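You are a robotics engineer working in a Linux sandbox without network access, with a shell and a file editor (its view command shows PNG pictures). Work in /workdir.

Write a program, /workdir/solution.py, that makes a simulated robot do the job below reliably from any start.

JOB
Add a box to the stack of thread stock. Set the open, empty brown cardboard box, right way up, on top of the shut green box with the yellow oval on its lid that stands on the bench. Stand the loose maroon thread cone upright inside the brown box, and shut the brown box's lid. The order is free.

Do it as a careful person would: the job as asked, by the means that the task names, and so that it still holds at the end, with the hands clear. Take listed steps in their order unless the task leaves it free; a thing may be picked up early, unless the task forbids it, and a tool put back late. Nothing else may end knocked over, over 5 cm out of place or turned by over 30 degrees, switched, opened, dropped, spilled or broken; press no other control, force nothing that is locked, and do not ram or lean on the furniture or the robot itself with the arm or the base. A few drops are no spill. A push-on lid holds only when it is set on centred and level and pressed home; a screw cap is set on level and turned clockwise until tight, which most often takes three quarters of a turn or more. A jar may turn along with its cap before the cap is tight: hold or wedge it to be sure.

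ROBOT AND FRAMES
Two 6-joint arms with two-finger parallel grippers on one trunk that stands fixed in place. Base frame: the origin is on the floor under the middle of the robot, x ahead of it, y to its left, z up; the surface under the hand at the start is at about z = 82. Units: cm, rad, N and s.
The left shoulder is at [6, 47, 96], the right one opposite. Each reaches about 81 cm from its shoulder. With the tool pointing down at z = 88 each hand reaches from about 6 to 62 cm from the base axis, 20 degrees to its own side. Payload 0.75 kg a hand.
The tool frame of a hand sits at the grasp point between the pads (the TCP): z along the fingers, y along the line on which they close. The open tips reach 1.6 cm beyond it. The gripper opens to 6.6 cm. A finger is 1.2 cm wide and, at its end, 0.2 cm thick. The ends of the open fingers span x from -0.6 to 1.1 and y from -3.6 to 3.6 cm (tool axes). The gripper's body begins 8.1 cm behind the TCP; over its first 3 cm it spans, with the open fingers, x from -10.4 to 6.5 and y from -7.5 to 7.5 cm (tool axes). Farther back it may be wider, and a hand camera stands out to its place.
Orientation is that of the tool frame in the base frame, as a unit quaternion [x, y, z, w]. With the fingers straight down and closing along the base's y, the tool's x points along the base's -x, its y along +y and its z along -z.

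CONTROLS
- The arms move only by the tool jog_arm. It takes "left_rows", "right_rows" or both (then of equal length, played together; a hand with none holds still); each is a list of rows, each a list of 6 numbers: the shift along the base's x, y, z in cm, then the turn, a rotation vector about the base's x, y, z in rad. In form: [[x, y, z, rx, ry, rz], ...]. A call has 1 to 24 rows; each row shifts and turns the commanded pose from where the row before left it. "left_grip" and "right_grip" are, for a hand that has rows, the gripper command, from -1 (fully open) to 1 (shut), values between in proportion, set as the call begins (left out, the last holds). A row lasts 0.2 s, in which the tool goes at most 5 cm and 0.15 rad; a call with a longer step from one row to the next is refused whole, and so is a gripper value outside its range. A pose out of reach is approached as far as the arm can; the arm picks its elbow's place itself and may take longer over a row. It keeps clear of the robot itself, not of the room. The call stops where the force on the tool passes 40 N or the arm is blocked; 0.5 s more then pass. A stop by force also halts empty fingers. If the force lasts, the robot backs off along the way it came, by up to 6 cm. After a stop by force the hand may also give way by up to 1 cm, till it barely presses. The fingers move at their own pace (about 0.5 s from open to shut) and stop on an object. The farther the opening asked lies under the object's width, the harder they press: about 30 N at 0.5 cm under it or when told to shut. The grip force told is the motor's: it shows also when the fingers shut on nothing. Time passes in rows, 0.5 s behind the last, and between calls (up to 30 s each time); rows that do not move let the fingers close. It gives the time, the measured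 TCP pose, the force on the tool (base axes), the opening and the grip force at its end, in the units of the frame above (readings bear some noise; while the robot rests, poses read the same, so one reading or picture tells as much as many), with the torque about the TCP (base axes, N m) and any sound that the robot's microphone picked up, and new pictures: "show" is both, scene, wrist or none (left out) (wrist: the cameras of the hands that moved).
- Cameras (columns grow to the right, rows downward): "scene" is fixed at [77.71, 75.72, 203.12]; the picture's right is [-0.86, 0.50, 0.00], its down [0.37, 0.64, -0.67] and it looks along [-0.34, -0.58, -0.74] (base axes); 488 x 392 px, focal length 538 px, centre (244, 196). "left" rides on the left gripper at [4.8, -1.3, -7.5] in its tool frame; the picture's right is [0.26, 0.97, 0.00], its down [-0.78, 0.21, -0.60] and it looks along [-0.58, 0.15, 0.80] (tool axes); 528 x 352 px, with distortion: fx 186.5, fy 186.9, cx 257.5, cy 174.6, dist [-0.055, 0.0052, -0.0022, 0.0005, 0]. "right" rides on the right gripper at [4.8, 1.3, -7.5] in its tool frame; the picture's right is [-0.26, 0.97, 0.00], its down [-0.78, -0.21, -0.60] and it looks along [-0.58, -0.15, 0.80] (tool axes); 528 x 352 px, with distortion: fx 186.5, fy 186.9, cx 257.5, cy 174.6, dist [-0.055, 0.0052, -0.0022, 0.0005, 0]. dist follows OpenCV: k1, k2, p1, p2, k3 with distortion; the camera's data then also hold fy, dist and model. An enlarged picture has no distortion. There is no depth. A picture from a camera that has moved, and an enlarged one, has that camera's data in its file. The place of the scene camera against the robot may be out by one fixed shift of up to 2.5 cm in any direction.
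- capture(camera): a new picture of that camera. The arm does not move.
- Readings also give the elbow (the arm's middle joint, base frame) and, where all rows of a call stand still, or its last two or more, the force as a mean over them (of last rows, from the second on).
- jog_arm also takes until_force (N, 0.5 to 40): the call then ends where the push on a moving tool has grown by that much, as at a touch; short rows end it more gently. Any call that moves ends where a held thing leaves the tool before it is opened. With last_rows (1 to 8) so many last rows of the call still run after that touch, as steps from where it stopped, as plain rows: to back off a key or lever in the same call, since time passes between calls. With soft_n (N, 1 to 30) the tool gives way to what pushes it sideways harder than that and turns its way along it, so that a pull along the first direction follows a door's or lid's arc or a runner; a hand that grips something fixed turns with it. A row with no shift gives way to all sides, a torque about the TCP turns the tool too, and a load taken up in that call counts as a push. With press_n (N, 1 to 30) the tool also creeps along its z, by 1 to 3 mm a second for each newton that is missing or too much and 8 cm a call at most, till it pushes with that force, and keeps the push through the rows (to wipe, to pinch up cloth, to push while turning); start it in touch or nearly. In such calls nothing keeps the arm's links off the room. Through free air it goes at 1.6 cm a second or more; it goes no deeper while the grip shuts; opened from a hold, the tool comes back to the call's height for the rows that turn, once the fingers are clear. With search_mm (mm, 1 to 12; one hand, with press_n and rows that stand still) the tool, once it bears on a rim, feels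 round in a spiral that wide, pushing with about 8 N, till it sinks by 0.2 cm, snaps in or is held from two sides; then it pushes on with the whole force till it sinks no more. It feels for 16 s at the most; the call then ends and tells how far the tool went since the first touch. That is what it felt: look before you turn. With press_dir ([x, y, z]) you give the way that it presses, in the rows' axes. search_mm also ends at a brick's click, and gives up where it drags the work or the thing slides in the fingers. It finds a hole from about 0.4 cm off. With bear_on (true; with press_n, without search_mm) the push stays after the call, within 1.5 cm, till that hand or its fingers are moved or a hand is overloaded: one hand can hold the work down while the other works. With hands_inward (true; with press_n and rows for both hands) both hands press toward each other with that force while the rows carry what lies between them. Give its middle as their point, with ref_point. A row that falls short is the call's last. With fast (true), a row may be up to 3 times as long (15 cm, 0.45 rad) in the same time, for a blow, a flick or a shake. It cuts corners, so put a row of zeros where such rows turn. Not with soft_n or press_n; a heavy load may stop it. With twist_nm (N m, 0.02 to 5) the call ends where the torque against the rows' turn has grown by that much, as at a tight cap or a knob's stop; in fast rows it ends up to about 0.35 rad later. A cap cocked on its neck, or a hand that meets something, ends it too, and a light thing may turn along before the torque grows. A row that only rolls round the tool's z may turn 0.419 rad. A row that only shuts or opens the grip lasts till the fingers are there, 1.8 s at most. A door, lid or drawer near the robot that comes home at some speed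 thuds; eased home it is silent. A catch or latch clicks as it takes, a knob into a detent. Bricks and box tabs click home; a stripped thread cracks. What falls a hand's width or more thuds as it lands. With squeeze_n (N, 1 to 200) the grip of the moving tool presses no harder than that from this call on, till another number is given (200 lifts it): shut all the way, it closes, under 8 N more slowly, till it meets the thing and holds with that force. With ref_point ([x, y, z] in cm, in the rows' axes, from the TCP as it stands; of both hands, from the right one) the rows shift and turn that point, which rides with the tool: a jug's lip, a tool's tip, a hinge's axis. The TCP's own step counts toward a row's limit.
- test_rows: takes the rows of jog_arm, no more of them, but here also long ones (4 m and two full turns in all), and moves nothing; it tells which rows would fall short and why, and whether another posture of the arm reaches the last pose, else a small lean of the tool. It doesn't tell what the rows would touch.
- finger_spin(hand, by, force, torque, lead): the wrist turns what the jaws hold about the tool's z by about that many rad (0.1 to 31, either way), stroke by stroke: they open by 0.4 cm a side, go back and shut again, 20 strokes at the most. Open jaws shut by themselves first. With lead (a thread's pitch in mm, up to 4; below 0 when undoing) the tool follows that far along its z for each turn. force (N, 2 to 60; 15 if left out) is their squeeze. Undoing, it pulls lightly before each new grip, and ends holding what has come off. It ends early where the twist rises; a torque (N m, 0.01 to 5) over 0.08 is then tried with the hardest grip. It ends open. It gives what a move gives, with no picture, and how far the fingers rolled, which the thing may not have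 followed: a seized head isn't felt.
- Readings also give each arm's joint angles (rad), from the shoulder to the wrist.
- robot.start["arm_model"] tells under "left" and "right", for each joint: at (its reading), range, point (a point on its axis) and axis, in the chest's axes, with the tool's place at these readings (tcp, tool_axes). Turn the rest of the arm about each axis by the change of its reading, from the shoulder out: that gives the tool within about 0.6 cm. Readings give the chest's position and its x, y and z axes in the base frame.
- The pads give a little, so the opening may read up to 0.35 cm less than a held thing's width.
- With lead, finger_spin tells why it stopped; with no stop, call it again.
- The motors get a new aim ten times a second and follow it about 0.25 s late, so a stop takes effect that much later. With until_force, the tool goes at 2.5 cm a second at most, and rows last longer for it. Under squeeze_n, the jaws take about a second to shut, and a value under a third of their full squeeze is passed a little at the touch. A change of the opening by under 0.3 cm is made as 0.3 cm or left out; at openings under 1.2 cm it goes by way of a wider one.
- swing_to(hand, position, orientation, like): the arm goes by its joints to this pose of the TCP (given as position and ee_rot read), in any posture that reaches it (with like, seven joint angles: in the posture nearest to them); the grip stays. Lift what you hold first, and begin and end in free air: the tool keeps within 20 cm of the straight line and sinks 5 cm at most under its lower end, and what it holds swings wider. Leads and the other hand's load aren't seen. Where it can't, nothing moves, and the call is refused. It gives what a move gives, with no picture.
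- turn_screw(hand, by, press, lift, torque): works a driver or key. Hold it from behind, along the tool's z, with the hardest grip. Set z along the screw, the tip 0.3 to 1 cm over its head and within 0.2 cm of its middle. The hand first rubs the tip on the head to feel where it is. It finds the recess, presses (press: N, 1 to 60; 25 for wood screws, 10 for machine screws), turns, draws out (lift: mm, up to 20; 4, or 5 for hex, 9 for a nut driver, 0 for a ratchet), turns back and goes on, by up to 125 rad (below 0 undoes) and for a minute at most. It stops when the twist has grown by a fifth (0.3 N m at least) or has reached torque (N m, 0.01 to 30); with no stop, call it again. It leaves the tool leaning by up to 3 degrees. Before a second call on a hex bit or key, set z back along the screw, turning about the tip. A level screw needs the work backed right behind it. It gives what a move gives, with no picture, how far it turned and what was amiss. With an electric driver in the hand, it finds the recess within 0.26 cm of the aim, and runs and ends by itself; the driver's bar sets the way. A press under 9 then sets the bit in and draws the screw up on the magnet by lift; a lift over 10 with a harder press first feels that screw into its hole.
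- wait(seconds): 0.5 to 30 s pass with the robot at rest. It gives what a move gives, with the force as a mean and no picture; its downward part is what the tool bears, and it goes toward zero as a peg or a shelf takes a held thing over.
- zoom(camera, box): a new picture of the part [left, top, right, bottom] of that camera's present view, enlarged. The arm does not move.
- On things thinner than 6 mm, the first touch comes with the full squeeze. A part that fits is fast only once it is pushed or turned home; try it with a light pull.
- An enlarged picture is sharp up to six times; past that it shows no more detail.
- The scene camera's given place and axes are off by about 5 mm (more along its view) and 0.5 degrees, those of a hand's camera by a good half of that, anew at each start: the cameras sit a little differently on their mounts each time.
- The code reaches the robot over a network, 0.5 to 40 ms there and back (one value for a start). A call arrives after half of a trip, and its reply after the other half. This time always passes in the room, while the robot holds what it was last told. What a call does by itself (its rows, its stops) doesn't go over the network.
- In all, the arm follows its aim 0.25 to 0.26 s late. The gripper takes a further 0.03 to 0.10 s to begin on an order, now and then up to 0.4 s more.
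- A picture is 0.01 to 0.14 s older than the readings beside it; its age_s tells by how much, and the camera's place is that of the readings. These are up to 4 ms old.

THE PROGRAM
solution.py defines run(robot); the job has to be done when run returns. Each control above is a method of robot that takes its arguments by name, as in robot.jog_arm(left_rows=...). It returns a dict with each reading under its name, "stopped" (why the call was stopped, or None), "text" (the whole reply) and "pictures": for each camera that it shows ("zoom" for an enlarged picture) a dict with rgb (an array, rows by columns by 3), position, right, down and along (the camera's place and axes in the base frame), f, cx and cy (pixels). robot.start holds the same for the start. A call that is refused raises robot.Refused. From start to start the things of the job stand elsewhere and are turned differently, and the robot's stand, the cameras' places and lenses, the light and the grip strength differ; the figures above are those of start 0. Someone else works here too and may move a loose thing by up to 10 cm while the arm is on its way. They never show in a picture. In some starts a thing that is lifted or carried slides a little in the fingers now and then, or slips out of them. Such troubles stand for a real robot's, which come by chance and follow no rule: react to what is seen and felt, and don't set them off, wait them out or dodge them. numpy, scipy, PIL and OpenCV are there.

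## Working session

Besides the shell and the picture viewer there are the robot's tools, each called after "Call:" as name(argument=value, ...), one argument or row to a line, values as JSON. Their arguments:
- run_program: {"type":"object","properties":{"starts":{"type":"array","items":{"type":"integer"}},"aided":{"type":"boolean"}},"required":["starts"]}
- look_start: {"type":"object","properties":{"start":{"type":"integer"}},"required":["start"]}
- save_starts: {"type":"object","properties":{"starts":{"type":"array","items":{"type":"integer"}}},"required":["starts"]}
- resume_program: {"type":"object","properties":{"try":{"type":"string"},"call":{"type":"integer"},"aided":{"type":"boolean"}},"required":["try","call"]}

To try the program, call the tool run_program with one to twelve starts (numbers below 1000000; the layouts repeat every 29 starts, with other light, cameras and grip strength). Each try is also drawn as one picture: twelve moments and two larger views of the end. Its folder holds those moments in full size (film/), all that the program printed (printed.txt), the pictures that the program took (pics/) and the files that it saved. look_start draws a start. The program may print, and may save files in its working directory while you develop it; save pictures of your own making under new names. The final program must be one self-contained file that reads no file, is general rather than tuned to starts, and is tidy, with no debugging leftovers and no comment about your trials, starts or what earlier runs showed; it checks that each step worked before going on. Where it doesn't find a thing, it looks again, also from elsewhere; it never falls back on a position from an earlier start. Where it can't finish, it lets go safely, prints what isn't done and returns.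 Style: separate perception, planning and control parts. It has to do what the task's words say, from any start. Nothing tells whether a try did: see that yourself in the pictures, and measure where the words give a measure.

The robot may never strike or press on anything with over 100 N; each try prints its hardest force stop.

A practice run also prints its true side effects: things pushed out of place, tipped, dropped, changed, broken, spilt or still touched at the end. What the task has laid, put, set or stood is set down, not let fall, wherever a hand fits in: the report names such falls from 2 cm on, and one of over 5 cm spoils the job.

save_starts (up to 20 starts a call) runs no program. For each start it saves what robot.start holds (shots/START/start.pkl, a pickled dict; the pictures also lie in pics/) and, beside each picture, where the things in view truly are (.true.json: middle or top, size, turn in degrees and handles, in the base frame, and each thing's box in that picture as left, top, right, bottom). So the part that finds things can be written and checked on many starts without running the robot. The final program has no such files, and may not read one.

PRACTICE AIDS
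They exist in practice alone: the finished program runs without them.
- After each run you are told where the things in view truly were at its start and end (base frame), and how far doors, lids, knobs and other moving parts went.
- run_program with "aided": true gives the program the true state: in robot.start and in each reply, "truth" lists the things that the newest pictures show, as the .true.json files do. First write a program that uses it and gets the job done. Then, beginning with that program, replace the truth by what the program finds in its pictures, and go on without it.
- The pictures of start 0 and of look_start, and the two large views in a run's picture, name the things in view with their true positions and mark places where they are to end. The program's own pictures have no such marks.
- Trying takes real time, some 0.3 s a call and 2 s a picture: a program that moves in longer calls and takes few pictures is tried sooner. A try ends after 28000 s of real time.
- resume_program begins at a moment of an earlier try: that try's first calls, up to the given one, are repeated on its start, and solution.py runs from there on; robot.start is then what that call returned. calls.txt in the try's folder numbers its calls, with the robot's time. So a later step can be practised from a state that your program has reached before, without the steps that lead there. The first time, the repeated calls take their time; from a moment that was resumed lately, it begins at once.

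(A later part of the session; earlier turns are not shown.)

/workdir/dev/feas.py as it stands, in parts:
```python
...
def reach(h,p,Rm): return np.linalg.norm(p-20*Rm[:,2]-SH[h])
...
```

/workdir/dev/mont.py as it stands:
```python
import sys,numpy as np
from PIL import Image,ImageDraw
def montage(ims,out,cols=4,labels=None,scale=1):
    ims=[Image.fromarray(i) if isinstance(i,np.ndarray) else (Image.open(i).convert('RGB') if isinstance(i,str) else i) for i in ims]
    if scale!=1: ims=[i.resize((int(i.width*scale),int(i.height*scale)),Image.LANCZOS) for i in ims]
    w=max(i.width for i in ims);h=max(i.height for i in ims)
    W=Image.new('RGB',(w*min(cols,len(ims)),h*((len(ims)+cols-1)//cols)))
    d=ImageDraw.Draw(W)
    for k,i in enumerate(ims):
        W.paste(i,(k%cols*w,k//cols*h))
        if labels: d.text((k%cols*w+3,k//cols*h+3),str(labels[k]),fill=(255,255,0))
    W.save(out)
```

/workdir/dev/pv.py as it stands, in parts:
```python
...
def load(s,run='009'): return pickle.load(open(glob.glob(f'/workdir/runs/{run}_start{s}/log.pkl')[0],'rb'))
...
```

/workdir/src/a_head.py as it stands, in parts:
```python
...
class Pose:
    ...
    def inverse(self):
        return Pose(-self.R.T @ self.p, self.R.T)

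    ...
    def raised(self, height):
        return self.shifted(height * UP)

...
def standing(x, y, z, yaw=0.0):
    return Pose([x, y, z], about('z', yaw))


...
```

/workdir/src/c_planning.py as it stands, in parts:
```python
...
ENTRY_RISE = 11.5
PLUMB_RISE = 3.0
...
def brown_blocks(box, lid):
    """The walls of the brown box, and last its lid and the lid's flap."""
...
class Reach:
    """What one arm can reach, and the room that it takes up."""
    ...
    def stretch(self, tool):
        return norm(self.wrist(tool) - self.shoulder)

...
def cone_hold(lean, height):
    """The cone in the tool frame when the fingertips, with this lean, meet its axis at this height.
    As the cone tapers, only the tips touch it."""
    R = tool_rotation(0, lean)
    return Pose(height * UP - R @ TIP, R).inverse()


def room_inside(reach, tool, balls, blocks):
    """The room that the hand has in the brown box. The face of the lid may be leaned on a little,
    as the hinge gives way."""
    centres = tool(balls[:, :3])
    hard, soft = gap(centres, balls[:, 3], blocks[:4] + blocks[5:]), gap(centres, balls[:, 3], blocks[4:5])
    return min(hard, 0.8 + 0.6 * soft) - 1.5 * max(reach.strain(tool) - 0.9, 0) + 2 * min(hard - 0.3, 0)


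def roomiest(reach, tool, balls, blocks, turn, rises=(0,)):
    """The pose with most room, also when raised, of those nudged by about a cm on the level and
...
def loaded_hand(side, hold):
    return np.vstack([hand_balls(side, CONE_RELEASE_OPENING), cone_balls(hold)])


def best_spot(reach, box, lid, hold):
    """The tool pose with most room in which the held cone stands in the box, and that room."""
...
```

```bash
cd /workdir/runs; awk '/^ 89 put_cone/{f=1} /^121/{f=0} f' 020_start15/trace.txt | cut -c1-150; sed -n 22,30p 020_start23/jogs.txt | cut -c1-200; grep -E "^ *(2[0-9]) +fit" 020_start23/trace.txt | cut -c1-120; python - <<'E'
import pickle
R=pickle.load(open('020_start23/rec.pkl','rb')); print(R[10]['truth']['C'])
E
cat ../dev/pv.py
```

```text
 89 put_cone B/G[ 0.1 -4.5 -0. ] y0 t0 C/B[-28.2  -1.6  -8.9] t2 L110 maxtilt 2
 89   plan spot [ 1.6 -2. ] turn 20 lean 14 room [2.1 1.6 1.6 1.8 1.6 1.4 1. ]
 94   fit27 B wrist 0.48/106 s3 t1.5 d[ 1.6 -0.3 -0.2] err[-1.  -0.3 -0.1] y2 t*0 
 94       -> left err [-0.7 -0.4  0.3] y1 skew [ 1.  -1.1 -1.2]
 94   plan spot [ 1.6 -2. ] turn 20 lean 14 room [1.9 1.4 1.5 1.6 1.4 1.2 0.9]
 99   fit28 C wrist 0.57/55 s0 t14.1 d[-0.1  0.2  0.1] err[ 0.  -0.4  0.3] y0 t*13 
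 99   check_cone tip [ 0.2 -0.1  4.1] W3.77 lean 13
100   fit29 B wrist 0.52/89 s2 t0.6 d[ 0.7  0.1 -0.2] err[ 0.  -0.3  0.1] y1 t*0 
100       -> left err [ 0.  -0.5  0.1] y1 skew [ 0.4 -1.  -1.3]
101 SETBACK the inside of the box is out of reach
101 recover B/G[ 0.1 -4.5 -0. ] y0 t0 C/B[  3.3 -16.5  12.1] t14 L110 maxtilt 0
102   grip right -0.27 -> 4.2
108   fit30 C wrist 0.59/57 s0 t0.5 d[ 0.2  0.  -0.2] err[ 0.4 -0.1 -0.1] y0 t*1 
108   check_cone tip [-0.1 -0.2  4.3] W3.77 lean 13
109   fit31 G scene 0.78/174 s0 t0.1 d[ 0. -0.  0.] err[-2.4 -0.2  0. ] y1 t*0 
110   fit32 B scene 0.68/211 s5 t0.1 d[-2.6  0.4  0. ] err[-2.6 -0.1  0.1] y1 t*0 
110   refresh lid 110 off [-0.1 -4.7 11.8] yaw 0
110 put_cone B/G[ 0.1 -4.5 -0. ] y0 t0 C/B[-28.1  -1.8  -7.8] t1 L110 maxtilt 0
110   plan spot [ 1.8 -1.9] turn 20 lean 15 room [2.1 1.6 1.5 1.8 1.6 1.3 1. ]
114   fit33 B wrist 0.50/107 s3 t0.4 d[ 2.  -0.5  0.2] err[-0.6 -0.6  0.3] y1 t*0 
114       -> left err [-0.7 -0.5  0.3] y1 skew [ 0.8 -1.  -1.2]
114   plan spot [ 1.6 -2. ] turn 20 lean 15 room [1.6 1.2 1.3 1.5 1.2 1.  0.7]
117   fit34 C wrist 0.56/56 s0 t16.4 d[-0.2  0.2  0.1] err[-0.  -0.4  0.3] y0 t*16 
117   check_cone tip [ 0.2 -0.1  4.1] W3.77 lean 13
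118   fit35 B wrist 0.53/95 s2 t0.5 d[ 0.8  0.1 -0.1] err[ 0.1 -0.4  0.1] y1 t*0 
118       -> left err [ 0.1 -0.6  0.1] y1 skew [ 0.3 -0.8 -1.6]
120 SETBACK the inside of the box is out of reach
120 recover B/G[ 0.1 -4.5 -0. ] y0 t0 C/B[  3.2 -16.2  12.2] t16 L110 maxtilt 0
33 39s left 3 [ 56.9  19.8 105.9] [-19.    9.9 -10.7] 6.58  B/G[ 29.6   5.9 -11.8] y-143 t0 C/B[ 39.3 -30.7  -0.4] t0 L110
34 43s left 15 [ 30.6  47.1 112.9] [13.1 -0.8  8.3] 6.58  B/G[ 29.6   5.9 -11.8] y-143 t0 C/B[ 39.3 -30.7  -0.4] t0 L110
35 44s right 1 [ 30.1 -47.1 111.9] [-2.4  1.8 -3.1] 4.21  B/G[ 29.6   5.9 -11.8] y-143 t0 C/B[ 39.3 -30.7  -0.4] t0 L110
36 45s left 1 [ 30.6  47.2 112.9] [11.4  0.   6.8] 6.58  B/G[ 29.6   5.9 -11.8] y-143 t0 C/B[ 39.3 -30.7  -0.4] t0 L110
37 47s left 10 [ 45.6  26.5 112.8] [-15.5   8.   -9.8] 6.58  B/G[ 29.6   5.9 -11.8] y-143 t0 C/B[ 39.3 -30.7  -0.4] t0 L110
39 51s left 6 [ 53.5  22.7 102.3] [-0.4 -1.4  4.6] 6.58  B/G[ 29.6   5.9 -11.8] y-143 t0 C/B[ 39.3 -30.7  -0.4] t0 L110
40 52s left 1 [ 53.8  22.7 101.3] [ 2.  -1.8  6.5] 6.58  B/G[ 29.6   5.9 -11.8] y-143 t0 C/B[ 39.3 -30.7  -0.4] t0 L110
42 54s left 3 [54.9 22.  94.7] [ 4.2 -1.6  6.6] 6.58  B/G[ 29.6   5.9 -11.8] y-143 t0 C/B[ 39.3 -30.7  -0.4] t0 L110
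44 56s left 2 [55.2 21.8 93.4] [ 4.  -1.7  7.4] 6.58  B/G[ 29.6   5.9 -11.8] y-143 t0 C/B[ 39.3 -30.7  -0.4] t0 L110
 21   fit12 C wrist 0.52/74 s0 t1.1 d[-0.1 -0.1  0.3] err[ 0.6 -0.4  0.3] y0 t*0 
 21   fit13 C wrist 0.36/74 s0 t93.8 d[10.5 -1.4  0.2] err[ 2.6 -0.7 -2.2] y0 t*0 
 24   fit14 C wrist 0.56/74 s0 t1.3 d[-0.1  0.1  0.3] err[ 0.5 -0.4  0.3] y0 t*0 
 24   fit15 C wrist 0.36/74 s1 t95.6 d[ 9.3 -3.   0.8] err[ 1.9 -1.1 -1.8] y0 t*0 
 28   fit16 C wrist 0.53/63 s4 t4.2 d[ 0.2  0.4 -1.3] err[ 0.3 -0.4  0.6] y0 t*0 
{'name': 'thread cone', 'centre': [56.4, 20.2, 86.4], 'size': [4.5, 4.5, 8.7], 'yaw': 10.0, 'tilt': 0, 'foot_top_z': [82.0, 90.7]}
import sys,pickle,time,json,glob
sys.path.insert(0,'/workdir/dev')
from mont import montage
for f in sorted(glob.glob('/workdir/src/*.py')): exec(compile(open(f).read(),f,'exec'))
np.set_printoptions(precision=2,suppress=True,linewidth=200)
STARTS=(2,4,7,12,13,16,19,22,23,32)
def load(s,run='009'): return pickle.load(open(glob.glob(f'/workdir/runs/{run}_start{s}/log.pkl')[0],'rb'))
def parse(T):
    o={}
    for t in T:
        if t['name']=='old empty box': o['B']=standing(*t['centre'][:2],t['centre'][2]-4.85,t['yaw'])
        if t['name'].startswith('top of the Taj'): o['G']=standing(*t['top'][:2],82,t['yaw'])
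        if t['name']=='thread cone' and t['size'][2]<9: o['C']=standing(*t['centre'][:2],t['centre'][2]-4.35,0)
    return o
def draw(view,shape,pose,im=None,col=(0,255,255)):
    if im is None:
        im=np.clip(view.rgb*1.3,0,255).astype(np.uint8); im[view.free==0]=im[view.free==0]//2+np.array([0,0,60],np.uint8)
    P,T=shape.strokes(pose.inverse()(view.origin))
    for a,b in zip(view.project(pose(P-.25*T)),view.project(pose(P+.25*T))):
        if np.abs(a).max()<3000: cv2.line(im,tuple((a*16).astype(int)),tuple((b*16).astype(int)),col,1,cv2.LINE_AA,4)
    return im
def tool_of(l):
    h=l['cam']; st=l['state']; return Pose(st[h+'_position'],Rotation.from_quat(st[h+'_ee_rot']).as_matrix())
def view_of(l):
    v=View(l['pic'])
    if l['cam']!='scene': hide_fingers(v,tool_of(l),l['state'][l['cam']+'_width'])
    return v
def recs(run): return pickle.load(open(sorted(glob.glob(f'/workdir/runs/*{run}'))[-1]+'/rec.pkl','rb'))
def rview(r):
    v=View(r['pic']); v.origin,v.axes,v.free=r['origin'],r['axes'],r['free'].astype(np.float32); return v
def save(ims,cols=3,scale=.85):
    fs=[]
    for i,im in enumerate(ims): fs.append('/workdir/pics/m%d.png'%i); cv2.imwrite(fs[-1],np.ascontiguousarray(im[...,::-1]))
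    montage(fs,'/workdir/pics/z.png',cols=cols,scale=scale)
def fk(st,side,q):
    m=st['arm_model'][side]; T=Pose(st['chest position'],np.array(st['chest axes'],float).T); ax=[];pt=[]
    for a,p,d in zip(np.array(m['axis'],float),np.array(m['point'],float),np.array(q)-m['at']):
        ax.append(T.R@unit(a)); pt.append(T(p)); T=T@Pose([0,0,0]).turned(from_rotvec(unit(a)*d),p)
    k=[0,1,3,4,5,6]
    return T@Pose(m['tcp'],np.array(m['tool_axes'],float).T),np.array(ax)[k],np.array(pt)[k]
def joint_err(st,side,q,D):
    """D: rigid motion taking read hand to true hand."""
    tool,ax,pt=fk(st,side,q); c=tool([0,0,5])
    J=np.vstack([np.cross(ax,c-pt).T/.3,ax.T/np.radians(.8)]); e=np.r_[(D(c)-c)/.3,to_rotvec(D.R)/np.radians(.8)]
    dq=np.linalg.solve(J.T@J+np.eye(6)/np.radians(6)**2,J.T@e)
    com=tool([-1.5,0,-11]); tq=[a@np.cross(com-p,-UP) for a,p in zip(ax,pt)]
    return np.degrees(dq),np.array(tq)
```

```bash
cd /workdir/runs; awk '$1>=26 && $1<=46' 020_start7/jogs.txt | cut -c1-200
```

```text
27 36s left 1 [39.7 10.5 87.4] [ 5.6 -5.6  3. ] 6.6  B/G[ 23.8  10.  -11.8] y-37 t0 C/B[-15.5 -36.9  -0.4] t0 L110
29 38s left 1 [39.6 10.6 87.4] [ 0.6 -2.3  3. ] 3.84  B/G[ 23.8  10.  -11.8] y-37 t0 C/B[-15.5 -37.   -0.4] t0 L110
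30 39s left 2 [39.1 10.9 87.4] [-1.9  0.9 -8.7] 3.84  B/G[ 23.8  10.  -11.8] y-37 t0 C/B[-15.5 -37.6  -0.4] t1 L110
31 41s left 2 [39.6 10.8 90.2] [-1.7  3.  -8.8] 3.32  B/G[ 23.8  10.  -11.8] y-37 t0 C/B[-15.6 -37.2  -0.3] t0 L110
33 45s left 15 [ 48.2  28.  101.1] [  0.6  -0.3 -10.5] 3.32  B/G[ 23.8  10.  -11.8] y-37 t0 C/B[-34.4 -40.7  10.2] t1 L110
34 47s left 7 [48.3 28.2 93. ] [ 1.9 -2.4  5.5] 3.25  B/G[ 23.8  10.  -11.8] y-37 t0 C/B[-34.7 -40.5   1.9] t3 L110
35 47s left 1 [48.  28.5 91.1] [ 1.9 -0.9  3.3] 3.25  B/G[ 23.8  10.  -11.8] y-37 t0 C/B[-34.8 -41.1   0. ] t4 L110
37 49s left 3 [48.6 28.8 91.4] [-13.7   3.2  -2. ] 3.25  B/G[ 23.8  10.  -11.8] y-37 t0 C/B[-35.4 -40.8   0.3] t4 L110
38 50s left 1 [48.9 28.8 91.8] [-11.9   4.   -2.8] 3.25  B/G[ 23.8  10.  -11.8] y-37 t0 C/B[-35.6 -40.6   0.6] t4 L110
40 51s left 1 [49.1 28.8 91.7] [-3.3  1.8  3.2] 3.25  B/G[ 23.8  10.  -11.8] y-37 t0 C/B[-35.7 -40.4   0.6] t3 L110
41 51s left 1 [49.3 28.7 91.4] [ 2.4 -1.2  5.8] 3.25  B/G[ 23.8  10.  -11.8] y-37 t0 C/B[-35.8 -40.1   0.3] t3 L110
42 52s left 1 [49.1 28.6 90.9] [ 1.3 -1.1  3.6] 3.25  B/G[ 23.8  10.  -11.8] y-37 t0 C/B[-35.6 -40.3  -0.2] t3 L110
43 53s left 1 [49.1 28.7 90.7] [ 3.  -1.9  9.7] 3.25  B/G[ 23.8  10.  -11.8] y-37 t0 C/B[-35.6 -40.3  -0.4] t4 L110
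44 54s left 1 [49.2 28.6 90.8] [ 2.4 -1.  12.9] 3.25  B/G[ 23.8  10.  -11.8] y-37 t0 C/B[-35.6 -40.3  -0.3] t5 L110
45 54s left 1 [49.1 28.7 90.7] [-4.   1.5  6.4] 3.25  B/G[ 23.8  10.  -11.8] y-37 t0 C/B[-35.6 -40.3  -0.4] t4 L110
46 56s left 1 [49.1 28.6 90.7] [ 3.9 -1.7  2.6] 6.54  B/G[ 23.8  10.  -11.8] y-37 t0 C/B[-35.5 -40.6  -0.4] t0 L110
```

```bash
cd /workdir/runs; for s in 23 6 9 8; do echo == $s; grep -B1 -E "check_cone" 020_start$s/trace.txt | grep -v "^--" | cut -c1-110 | paste - - | sed 's/  */ /g' | cut -c1-150; grep -E "set_down|stand_cone" 020_start$s/trace.txt | cut -c1-80; done; cat ../dev/fits.py
```

```text
== 23
 28 fit16 C wrist 0.53/63 s4 t4.2 d[ 0.2 0.4 -1.3] err[ 0.3 -0.4 0.6] y0 t*0 	 28 check_cone tip [ 0.7 -0.1 5.5] W3.91 lean 21
 55 fit27 C wrist 0.39/60 s0 t2.5 d[ 0.1 0.1 -0.1] err[ 0.7 -0.2 0.2] y0 t*1 	 55 check_cone tip [ 0.1 -0.3 4.3] W3.82 lean 26
 59 fit28 C wrist 0.42/62 s1 t2.8 d[ 0.1 0. -0.3] err[ 1. -0.1 0.1] y0 t*3 	 59 check_cone tip [-0.2 -0.5 4.6] W3.82 lean 29
106 fit33 C wrist 0.37/63 s0 t5.3 d[-0. -0.1 -0.1] err[ 1.2 -0.1 -0. ] y0 t*3 	106 check_cone tip [-0.4 -0.6 4.7] W3.82 lean 31
163 fit42 C wrist 0.44/61 s0 t7.1 d[-0.1 0. 0. ] err[ 1.3 -0.2 -0. ] y0 t*3 	163 check_cone tip [-0.5 -0.5 4.6] W3.82 lean 33
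167 fit45 C wrist 0.44/62 s0 t8.6 d[-0. 0.1 -0. ] err[ 1.4 -0.3 -0.1] y0 t*3 	167 check_cone tip [-0.6 -0.6 4.7] W3.82 lean 35
169 fit46 C wrist 0.46/63 s0 t0.6 d[-0.1 -0. -0. ] err[ 0.7 -0.2 -0.2] y0 t*13 	169 check_cone tip [-0.6 -0.6 4.6] W3.82 lean 35
216 fit57 C wrist 0.56/58 s0 t3.8 d[ 0. 0.1 -0.1] err[ 0.7 -0.2 0.3] y0 t*1 	216 check_cone tip [ 0.1 -0.2 4.4] W3.82 lean 27
217 fit58 C wrist 0.56/57 s0 t4.8 d[-0. 0. -0.] err[ 0.7 -0.2 0.3] y0 t*1 	217 check_cone tip [ 0. -0.2 4.4] W3.82 lean 29
227 fit62 C wrist 0.51/56 s1 t9.5 d[-0.7 0.3 0.6] err[-0.7 -0.9 1.5] y0 t*12 	227 check_cone tip [ 0.5 -0.1 3.7] W3.70 lean 30
 28 stand_cone B/G[ 29.6   5.9 -11.8] y-143 t0 C/B[ 39.9 -30.5  -0.4] t0 L110 ma
 97   set_down True at -0.3 stretch 42.6 lean 11
152   set_down True at -0.1 stretch 51.0 lean 38
167 stand_cone B/G[-1.  -7.2 -0. ] y-3 t0 C/B[-27.4   2.   -7.9] t3 L111 maxtilt
185   set_down True at -0.3 stretch 36.1 lean 36
248   set_down True at 1.1 stretch 55.6 lean 31
308   set_down True at 0.6 stretch 52.7 lean 55
== 6
 28 fit17 C wrist 0.48/57 s0 t4.0 d[ 0.1 -0. -0.2] err[ 0.2 -0.5 0.2] y0 t*0 	 28 check_cone tip [0. 0. 4.8] W3.68 lean 19
 32 fit18 C wrist 0.55/57 s0 t0.2 d[-0. 0.2 -0.1] err[ 0.6 0. -0.2] y0 t*3 	 32 check_cone tip [ 0.1 -0.1 4.9] W3.68 lean 19
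 77 fit23 C wrist 0.55/57 s0 t1.0 d[-0. -0. -0.] err[ 0.6 -0. -0.2] y0 t*4 	 77 check_cone tip [ 0.1 -0.1 4.9] W3.68 lean 20
126 fit32 C wrist 0.54/57 s0 t0.9 d[ 0. -0. -0.] err[ 0.6 -0.1 -0.2] y0 t*4 	126 check_cone tip [ 0.1 -0. 5. ] W3.68 lean 19
136 fit36 C wrist 0.55/58 s0 t8.0 d[-0.2 -0.1 -0.1] err[ 0.2 -0.1 -0. ] y0 t*5 	136 check_cone tip [ 0.1 -0.1 5. ] W3.62 lean 19
 68   set_down True at 0.2 stretch 40.0 lean 26
114   set_down True at 0.2 stretch 52.8 lean 39
154   set_down True at 0.4 stretch 55.3 lean 21
216   set_down True at 0.6 stretch 51.3 lean 48
== 9
 30 fit13 C wrist 0.52/56 s0 t2.8 d[ 0.1 0.1 -0.1] err[ 0.7 -0.5 -0.3] y0 t*1 	 30 check_cone tip [-0.2 -0.2 4.2] W3.82 lean 17
 34 fit14 C wrist 0.56/58 s0 t1.1 d[-0. 0. -0.1] err[ 0.8 -0.4 -0.3] y0 t*4 	 34 check_cone tip [-0.3 -0.3 4.3] W3.82 lean 19
 90 fit25 C wrist 0.52/57 s0 t3.0 d[ 0. -0. -0.] err[ 0.9 -0.3 -0.3] y0 t*3 	 90 check_cone tip [-0.4 -0.3 4.3] W3.82 lean 20
 99 fit29 C wrist 0.45/57 s1 t8.4 d[-0.4 0.3 0.5] err[ 0.4 -0.4 0.3] y0 t*11 	 99 check_cone tip [ 0.1 -0.3 3.8] W3.82 lean 19
 65   set_down True at 0.6 stretch 56.4 lean 26
 78   set_down True at -0.0 stretch 57.3 lean 27
118   set_down True at 0.4 stretch 55.0 lean 20
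179   set_down True at -0.7 stretch 51.1 lean 48
== 8
 28 fit15 C wrist 0.57/58 s0 t2.9 d[ 0.1 0.3 -0.1] err[ 0.5 0.5 -0.2] y0 t*1 	 28 check_cone tip [-0.2 -0.2 4.2] W3.81 lean 28
 32 fit16 C wrist 0.56/58 s2 t0.7 d[ 0.2 -0.3 -0.8] err[0.8 0.3 0.1] y0 t*2 	 32 check_cone tip [-0.5 -0. 5. ] W3.63 lean 28
 76 fit21 C wrist 0.61/61 s2 t7.2 d[ 0.1 0. -0.3] err[ 1.3 0.3 -0.2] y0 t*1 	 76 check_cone tip [-1.1 -0.3 5.2] W3.63 lean 34
 81 fit22 C wrist 0.50/60 s0 t3.6 d[-0.2 -0.2 0. ] err[ 0.3 1.1 -0.5] y0 t*7 	 81 check_cone tip [-1. -0.5 5.2] W3.57 lean 35
125 fit32 C wrist 0.56/57 s0 t2.4 d[ 0. -0. -0.1] err[0.8 0.4 0.1] y0 t*1 	125 check_cone tip [ 0. -0.2 4.3] W3.81 lean 27
126 fit33 C wrist 0.54/59 s0 t4.8 d[-0. 0. -0.1] err[ 1. 0.4 -0. ] y0 t*1 	126 check_cone tip [-0.1 -0.2 4.4] W3.81 lean 29
172 fit42 C wrist 0.55/59 s0 t5.6 d[ 0. -0. -0.1] err[ 1.2 0.2 -0. ] y0 t*1 	172 check_cone tip [-0.3 -0.3 4.5] W3.81 lean 31
182 fit46 C wrist 0.51/58 s1 t14.8 d[-0. 0.1 0.1] err[ 0.7 0. -0.5] y0 t*18 	182 check_cone tip [-0. -0.2 4.3] W3.81 lean 28
 67   set_down True at 0.3 stretch 40.9 lean 1
 76 stand_cone B/G[ 23.8  -0.9 -11.8] y-69 t0 C/B[-14.7 -49.4   2.1] t1 L110 max
 94   set_down True at -0.4 stretch 31.7 lean 36
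162   set_down True at 0.4 stretch 51.7 lean 30
204   set_down True at 0.2 stretch 55.7 lean 29
266   set_down True at 1.4 stretch 52.1 lean 55
import sys,glob;sys.path.insert(0,'/workdir/dev')
from mont import *
fs=[]
for a in sys.argv[1:]:
    if a.isdigit(): fs.append(d+'/fit%02d.jpg'%int(a))
    else: d=sorted(glob.glob('/workdir/runs/*'+a))[-1]
montage(fs,'/workdir/pics/z.png',cols=4 if len(fs)>9 else 3,scale=.7 if len(fs)>9 else .85)
```

```bash
cd /workdir/runs; awk '$1>=22 && $1<=31' 020_start23/jogs.txt | cut -c1-200; grep -E "grip left 1" 020_start6/trace.txt 020_start8/trace.txt 020_start9/trace.txt| cut -c1-70; awk '$1>=25 && $1<=31' 020_start6/jogs.txt | cut -c1-200;  awk '$1>=25 && $1<=33' 020_start8/jogs.txt | cut -c1-200; cd ..; python dev/fits.py 020_start23 14 16 27 45 62 020_start7 16
```

```text
22 27s left 1 [56.2 20.4 88.6] [-14.2   7.7   2.4] 6.6  B/G[ 29.6   5.9 -11.8] y-143 t0 C/B[ 39.5 -30.4  -0.4] t0 L110
23 28s left 1 [56.5 20.2 88. ] [-17.6   8.5   0.3] 6.6  B/G[ 29.6   5.9 -11.8] y-143 t0 C/B[ 39.5 -30.4  -0.4] t0 L110
25 30s left 1 [56.6 20.1 88. ] [-9.4  4.4  2.8] 3.84  B/G[ 29.6   5.9 -11.8] y-143 t0 C/B[ 39.5 -30.6  -0.4] t0 L110
26 31s left 2 [56.4 20.3 88.4] [-11.8   6.3  -5.8] 3.84  B/G[ 29.6   5.9 -11.8] y-143 t0 C/B[ 39.8 -30.5  -0.1] t2 L110
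27 32s left 2 [56.4 20.1 89.6] [-2.2  0.8 -9.4] 3.91  B/G[ 29.6   5.9 -11.8] y-143 t0 C/B[ 39.9 -30.5  -0.4] t0 L110
29 35s left 7 [56.8 19.9 99. ] [-8.9  4.9 -4.6] 0.0 stopped in row 6 (left hand): the held thing left the tool; the commanded pose is now the measured one B/G[ 29.6   5.9 -11.8] y-143 t0 C/B[ 39.3 -30
30 36s left 1 [56.8 19.8 99. ] [ 2.9 -2.1  2.2] 6.58  B/G[ 29.6   5.9 -11.8] y-143 t0 C/B[ 39.3 -30.7  -0.4] t0 L110
31 37s left 3 [ 56.7  19.8 100.2] [-11.1   5.5  -8.6] 6.58  B/G[ 29.6   5.9 -11.8] y-143 t0 C/B[ 39.3 -30.7  -0.4] t0 L110
020_start6/trace.txt: 25   grip left 1.00 -> 3.74 | B/G[ 23.1  16.6 -1
020_start6/trace.txt:181   grip left 1.00 -> 0.0
020_start8/trace.txt: 25   grip left 1.00 -> 3.81 | B/G[ 26.9   6.  -1
020_start8/trace.txt:122   grip left 1.00 -> 3.81 | B/G[ 23.8  -0.9 -1
020_start8/trace.txt:237   grip left 1.00 -> 0.0
020_start9/trace.txt: 27   grip left 1.00 -> 3.82 | B/G[ 23.6   1.8 -1
020_start9/trace.txt:145   grip left 1.00 -> 0.0
25 38s left 1 [55.9 15.8 88. ] [-1.8  1.5  5.8] 3.74  B/G[ 23.1  16.6 -11.8] y-115 t0 C/B[ 19.5 -28.1  -0.4] t0 L110
26 38s left 2 [55.7 15.8 88.4] [-23.   11.8  -2.7] 3.84  B/G[ 23.1  16.6 -11.8] y-115 t0 C/B[ 19.7 -28.1  -0.2] t1 L110
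27 40s left 2 [55.9 15.7 90.4] [-18.9   8.2  -4.5] 3.68  B/G[ 23.1  16.6 -11.8] y-115 t0 C/B[ 19.6 -28.    1.5] t0 L110
29 45s left 21 [ 42.1  33.1 101.3] [14.2 -5.6  0.5] 3.68  B/G[ 23.1  16.6 -11.8] y-115 t0 C/B[ 39.5 -38.   12.6] t2 L110
30 47s left 6 [41.8 33.3 93.8] [ 1.6 -0.9  7. ] 3.68  B/G[ 23.1  16.6 -11.8] y-115 t0 C/B[ 39.7 -38.    5.1] t1 L110
31 48s left 1 [41.6 33.3 92.3] [ 1.1 -1.4  5.7] 3.68  B/G[ 23.1  16.6 -11.8] y-115 t0 C/B[ 39.9 -37.9   3.6] t3 L110
25 30s left 1 [34.9 28.7 87.5] [-1.8  0.7  5.8] 3.81  B/G[ 26.9   6.  -11.8] y-145 t0 C/B[ 54.  -18.5  -0.4] t0 L110
26 30s left 2 [34.6 28.9 87.8] [  0.    1.2 -12.7] 3.81  B/G[ 26.9   6.  -11.8] y-145 t0 C/B[ 54.5 -18.5  -0.1] t1 L110
27 31s left 2 [34.9 28.6 90.4] [ 1.1 -1.4 -9.8] 3.81  B/G[ 26.9   6.  -11.8] y-145 t0 C/B[ 54.1 -18.7   2.5] t1 L110
29 34s left 8 [ 40.   27.9 101. ] [-4.   2.1 -9.1] 3.69  B/G[ 26.9   6.  -11.8] y-145 t0 C/B[ 50.6 -22.6  12.3] t2 L110
30 36s left 6 [40.3 27.8 93. ] [ 1.5 -2.   7.4] 3.63  B/G[ 26.9   6.  -11.8] y-145 t0 C/B[ 50.1 -22.5   4. ] t3 L110
31 37s left 1 [39.9 28.3 91.6] [ 1.3 -2.3  6.5] 3.63  B/G[ 26.9   6.  -11.8] y-145 t0 C/B[ 50.7 -22.3   2.7] t2 L110
```

View /workdir/pics/z.png

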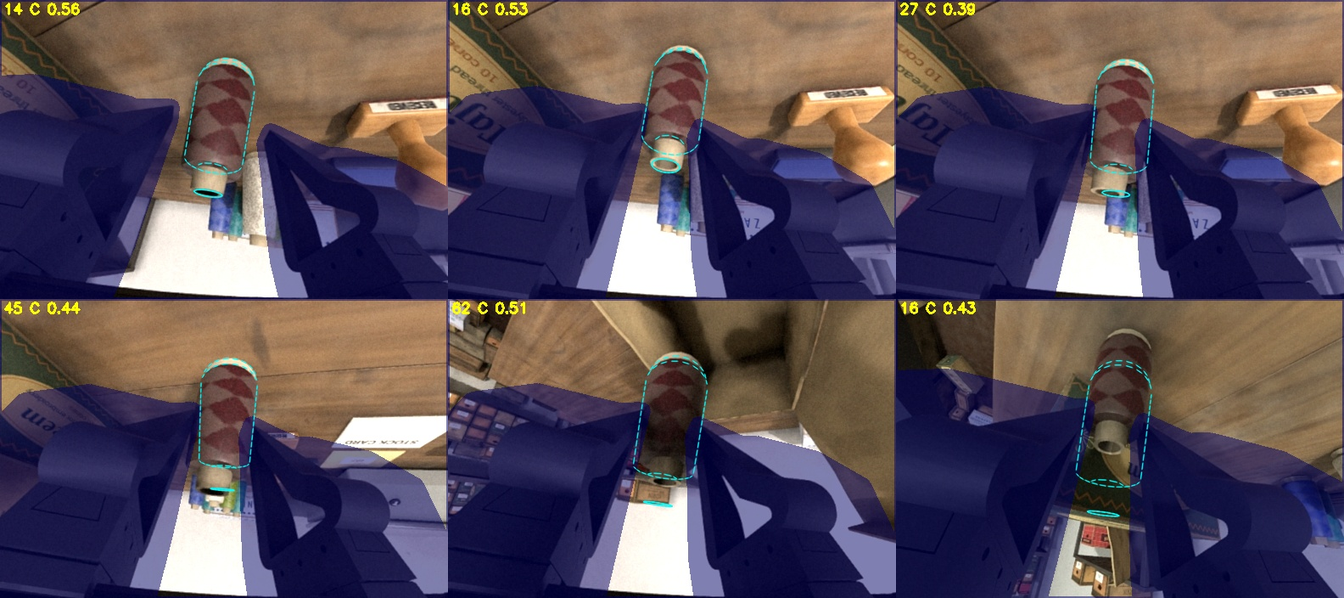

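```bash
cd /workdir/dev; grep -E "G (wrist|scene)" ../runs/020_start{15,7,23,6,9,8}/trace.txt | grep -E "wrist" | cut -c1-140; cat > t22.py <<'E'
from pv import *
st=pickle.load(open('/workdir/shots/15/start.pkl','rb')); reach=Reach('left',st)
for lean in (13,15,20):
  for x in (44.7,45.5,46.3,47):
    box=standing(x,4.5,93.9,-89); hold=cone_hold(lean,4.3)
    balls, blocks = loaded_hand(reach.side, hold), brown_blocks(box, 110)
    t,r=best_spot(reach, box, 110, hold)
    bottom = roomiest(reach, t, balls, blocks, 2.5, (0, PLUMB_RISE))
    poses = [bottom, bottom.raised(PLUMB_RISE)]
    for _ in range(5): poses.append(roomiest(reach, poses[-1].raised((ENTRY_RISE - PLUMB_RISE) / 5), balls, blocks, 4.0))
    q=box.inverse()@bottom@hold
    print(lean,x,'%.1f'%r,q.p[:2],round(q.yaw),np.round([reach.stretch(p) for p in poses],1),np.round([room_inside(reach,p,balls,blocks) for p in poses],1),round(q.tilt))
E
python t22.py
```

```text
../runs/020_start15/trace.txt:  9   fit05 G wrist 0.54/84 s9 t8.0 d[ 5.5 -0.3  1.2] err[ 2.2 -0.5  1.1] y7 t*0 
../runs/020_start7/trace.txt: 10   fit06 G wrist 0.71/106 s0 t0.4 d[-0.3 -0.8 -0. ] err[ 1.6  0.2 -0. ] y0 t*0 
../runs/020_start23/trace.txt:  9   fit05 G wrist 0.65/91 s2 t3.7 d[ 0.6 -3.6  1.5] err[ 0.  -2.   1.5] y-1 t*0 
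../runs/020_start6/trace.txt: 10   fit06 G wrist 0.75/132 s2 t1.7 d[-3.5  0.5 -0.8] err[-2.3 -0.3 -0.8] y-4 t*0 
../runs/020_start9/trace.txt: 10   fit06 G wrist 0.70/125 s6 t5.2 d[ 4.3  4.1 -0.1] err[ 1.9  0.9 -0.1] y-1 t*0 
../runs/020_start8/trace.txt: 10   fit06 G wrist 0.68/101 s2 t3.6 d[-1.3 -2.6  0.1] err[-2.7 -1.7  0.1] y-2 t*0 
13 44.7 0.7 [ 1.57 -2.01] 20 [56.9 58.2 57.  57.  57.  57.  57. ] [0.7 0.9 1.2 1.4 1.3 1.2 1.6] 2
13 45.5 0.5 [ 1.58 -2.01] 20 [57.4 58.6 57.3 57.  57.  57.  57. ] [0.6 0.8 1.  1.3 1.3 1.1 1.5] 2
13 46.3 0.4 [ 1.58 -2.02] 20 [57.8 59.1 57.7 57.  57.  57.  57. ] [0.4 0.7 0.9 1.  1.3 1.  1.3] 2
13 47 0.3 [ 1.58 -2.02] 20 [58.3 59.5 58.2 57.  57.  57.  57. ] [0.3 0.5 0.8 0.7 1.2 0.9 1.2] 2
15 44.7 0.8 [ 1.83 -1.98] 30 [56.1 57.4 57.  57.  57.  57.  57. ] [0.7 1.1 1.5 1.1 1.3 1.7 2.1] 2
15 45.5 0.6 [ 1.77 -2.01] 30 [56.5 57.8 57.  57.  57.  57.  57. ] [0.6 1.1 1.4 1.  1.2 1.6 2.1] 2
15 46.3 0.5 [ 1.77 -2.02] 30 [57.  58.3 57.  57.  57.  57.  57. ] [0.5 1.  1.3 0.8 1.  1.6 2. ] 2
15 47 0.3 [ 1.77 -2.02] 30 [57.4 58.7 57.3 57.  57.  57.  57. ] [0.4 0.8 1.2 0.6 0.9 1.6 2. ] 2
20 44.7 0.6 [ 2.33 -1.77] 20 [55.7 57.  57.  57.  57.  57.  57. ] [0.7 0.7 1.2 1.4 1.3 1.2 1.5] 1
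20 45.5 0.6 [ 2.32 -1.8 ] 30 [55.7 57.  56.9 57.  57.  57.  57. ] [0.7 0.7 1.5 1.  1.1 1.6 2. ] 1
20 46.3 0.4 [ 2.42 -1.83] 30 [55.7 57.  56.9 57.  57.  57.  57. ] [0.6 0.7 1.4 0.8 1.  1.6 1.9] 2
20 47 0.3 [ 2.39 -1.85] 30 [56.1 57.4 57.  57.  57.  57.  57. ] [0.6 0.6 1.3 0.7 0.9 1.6 1.9] 2
```

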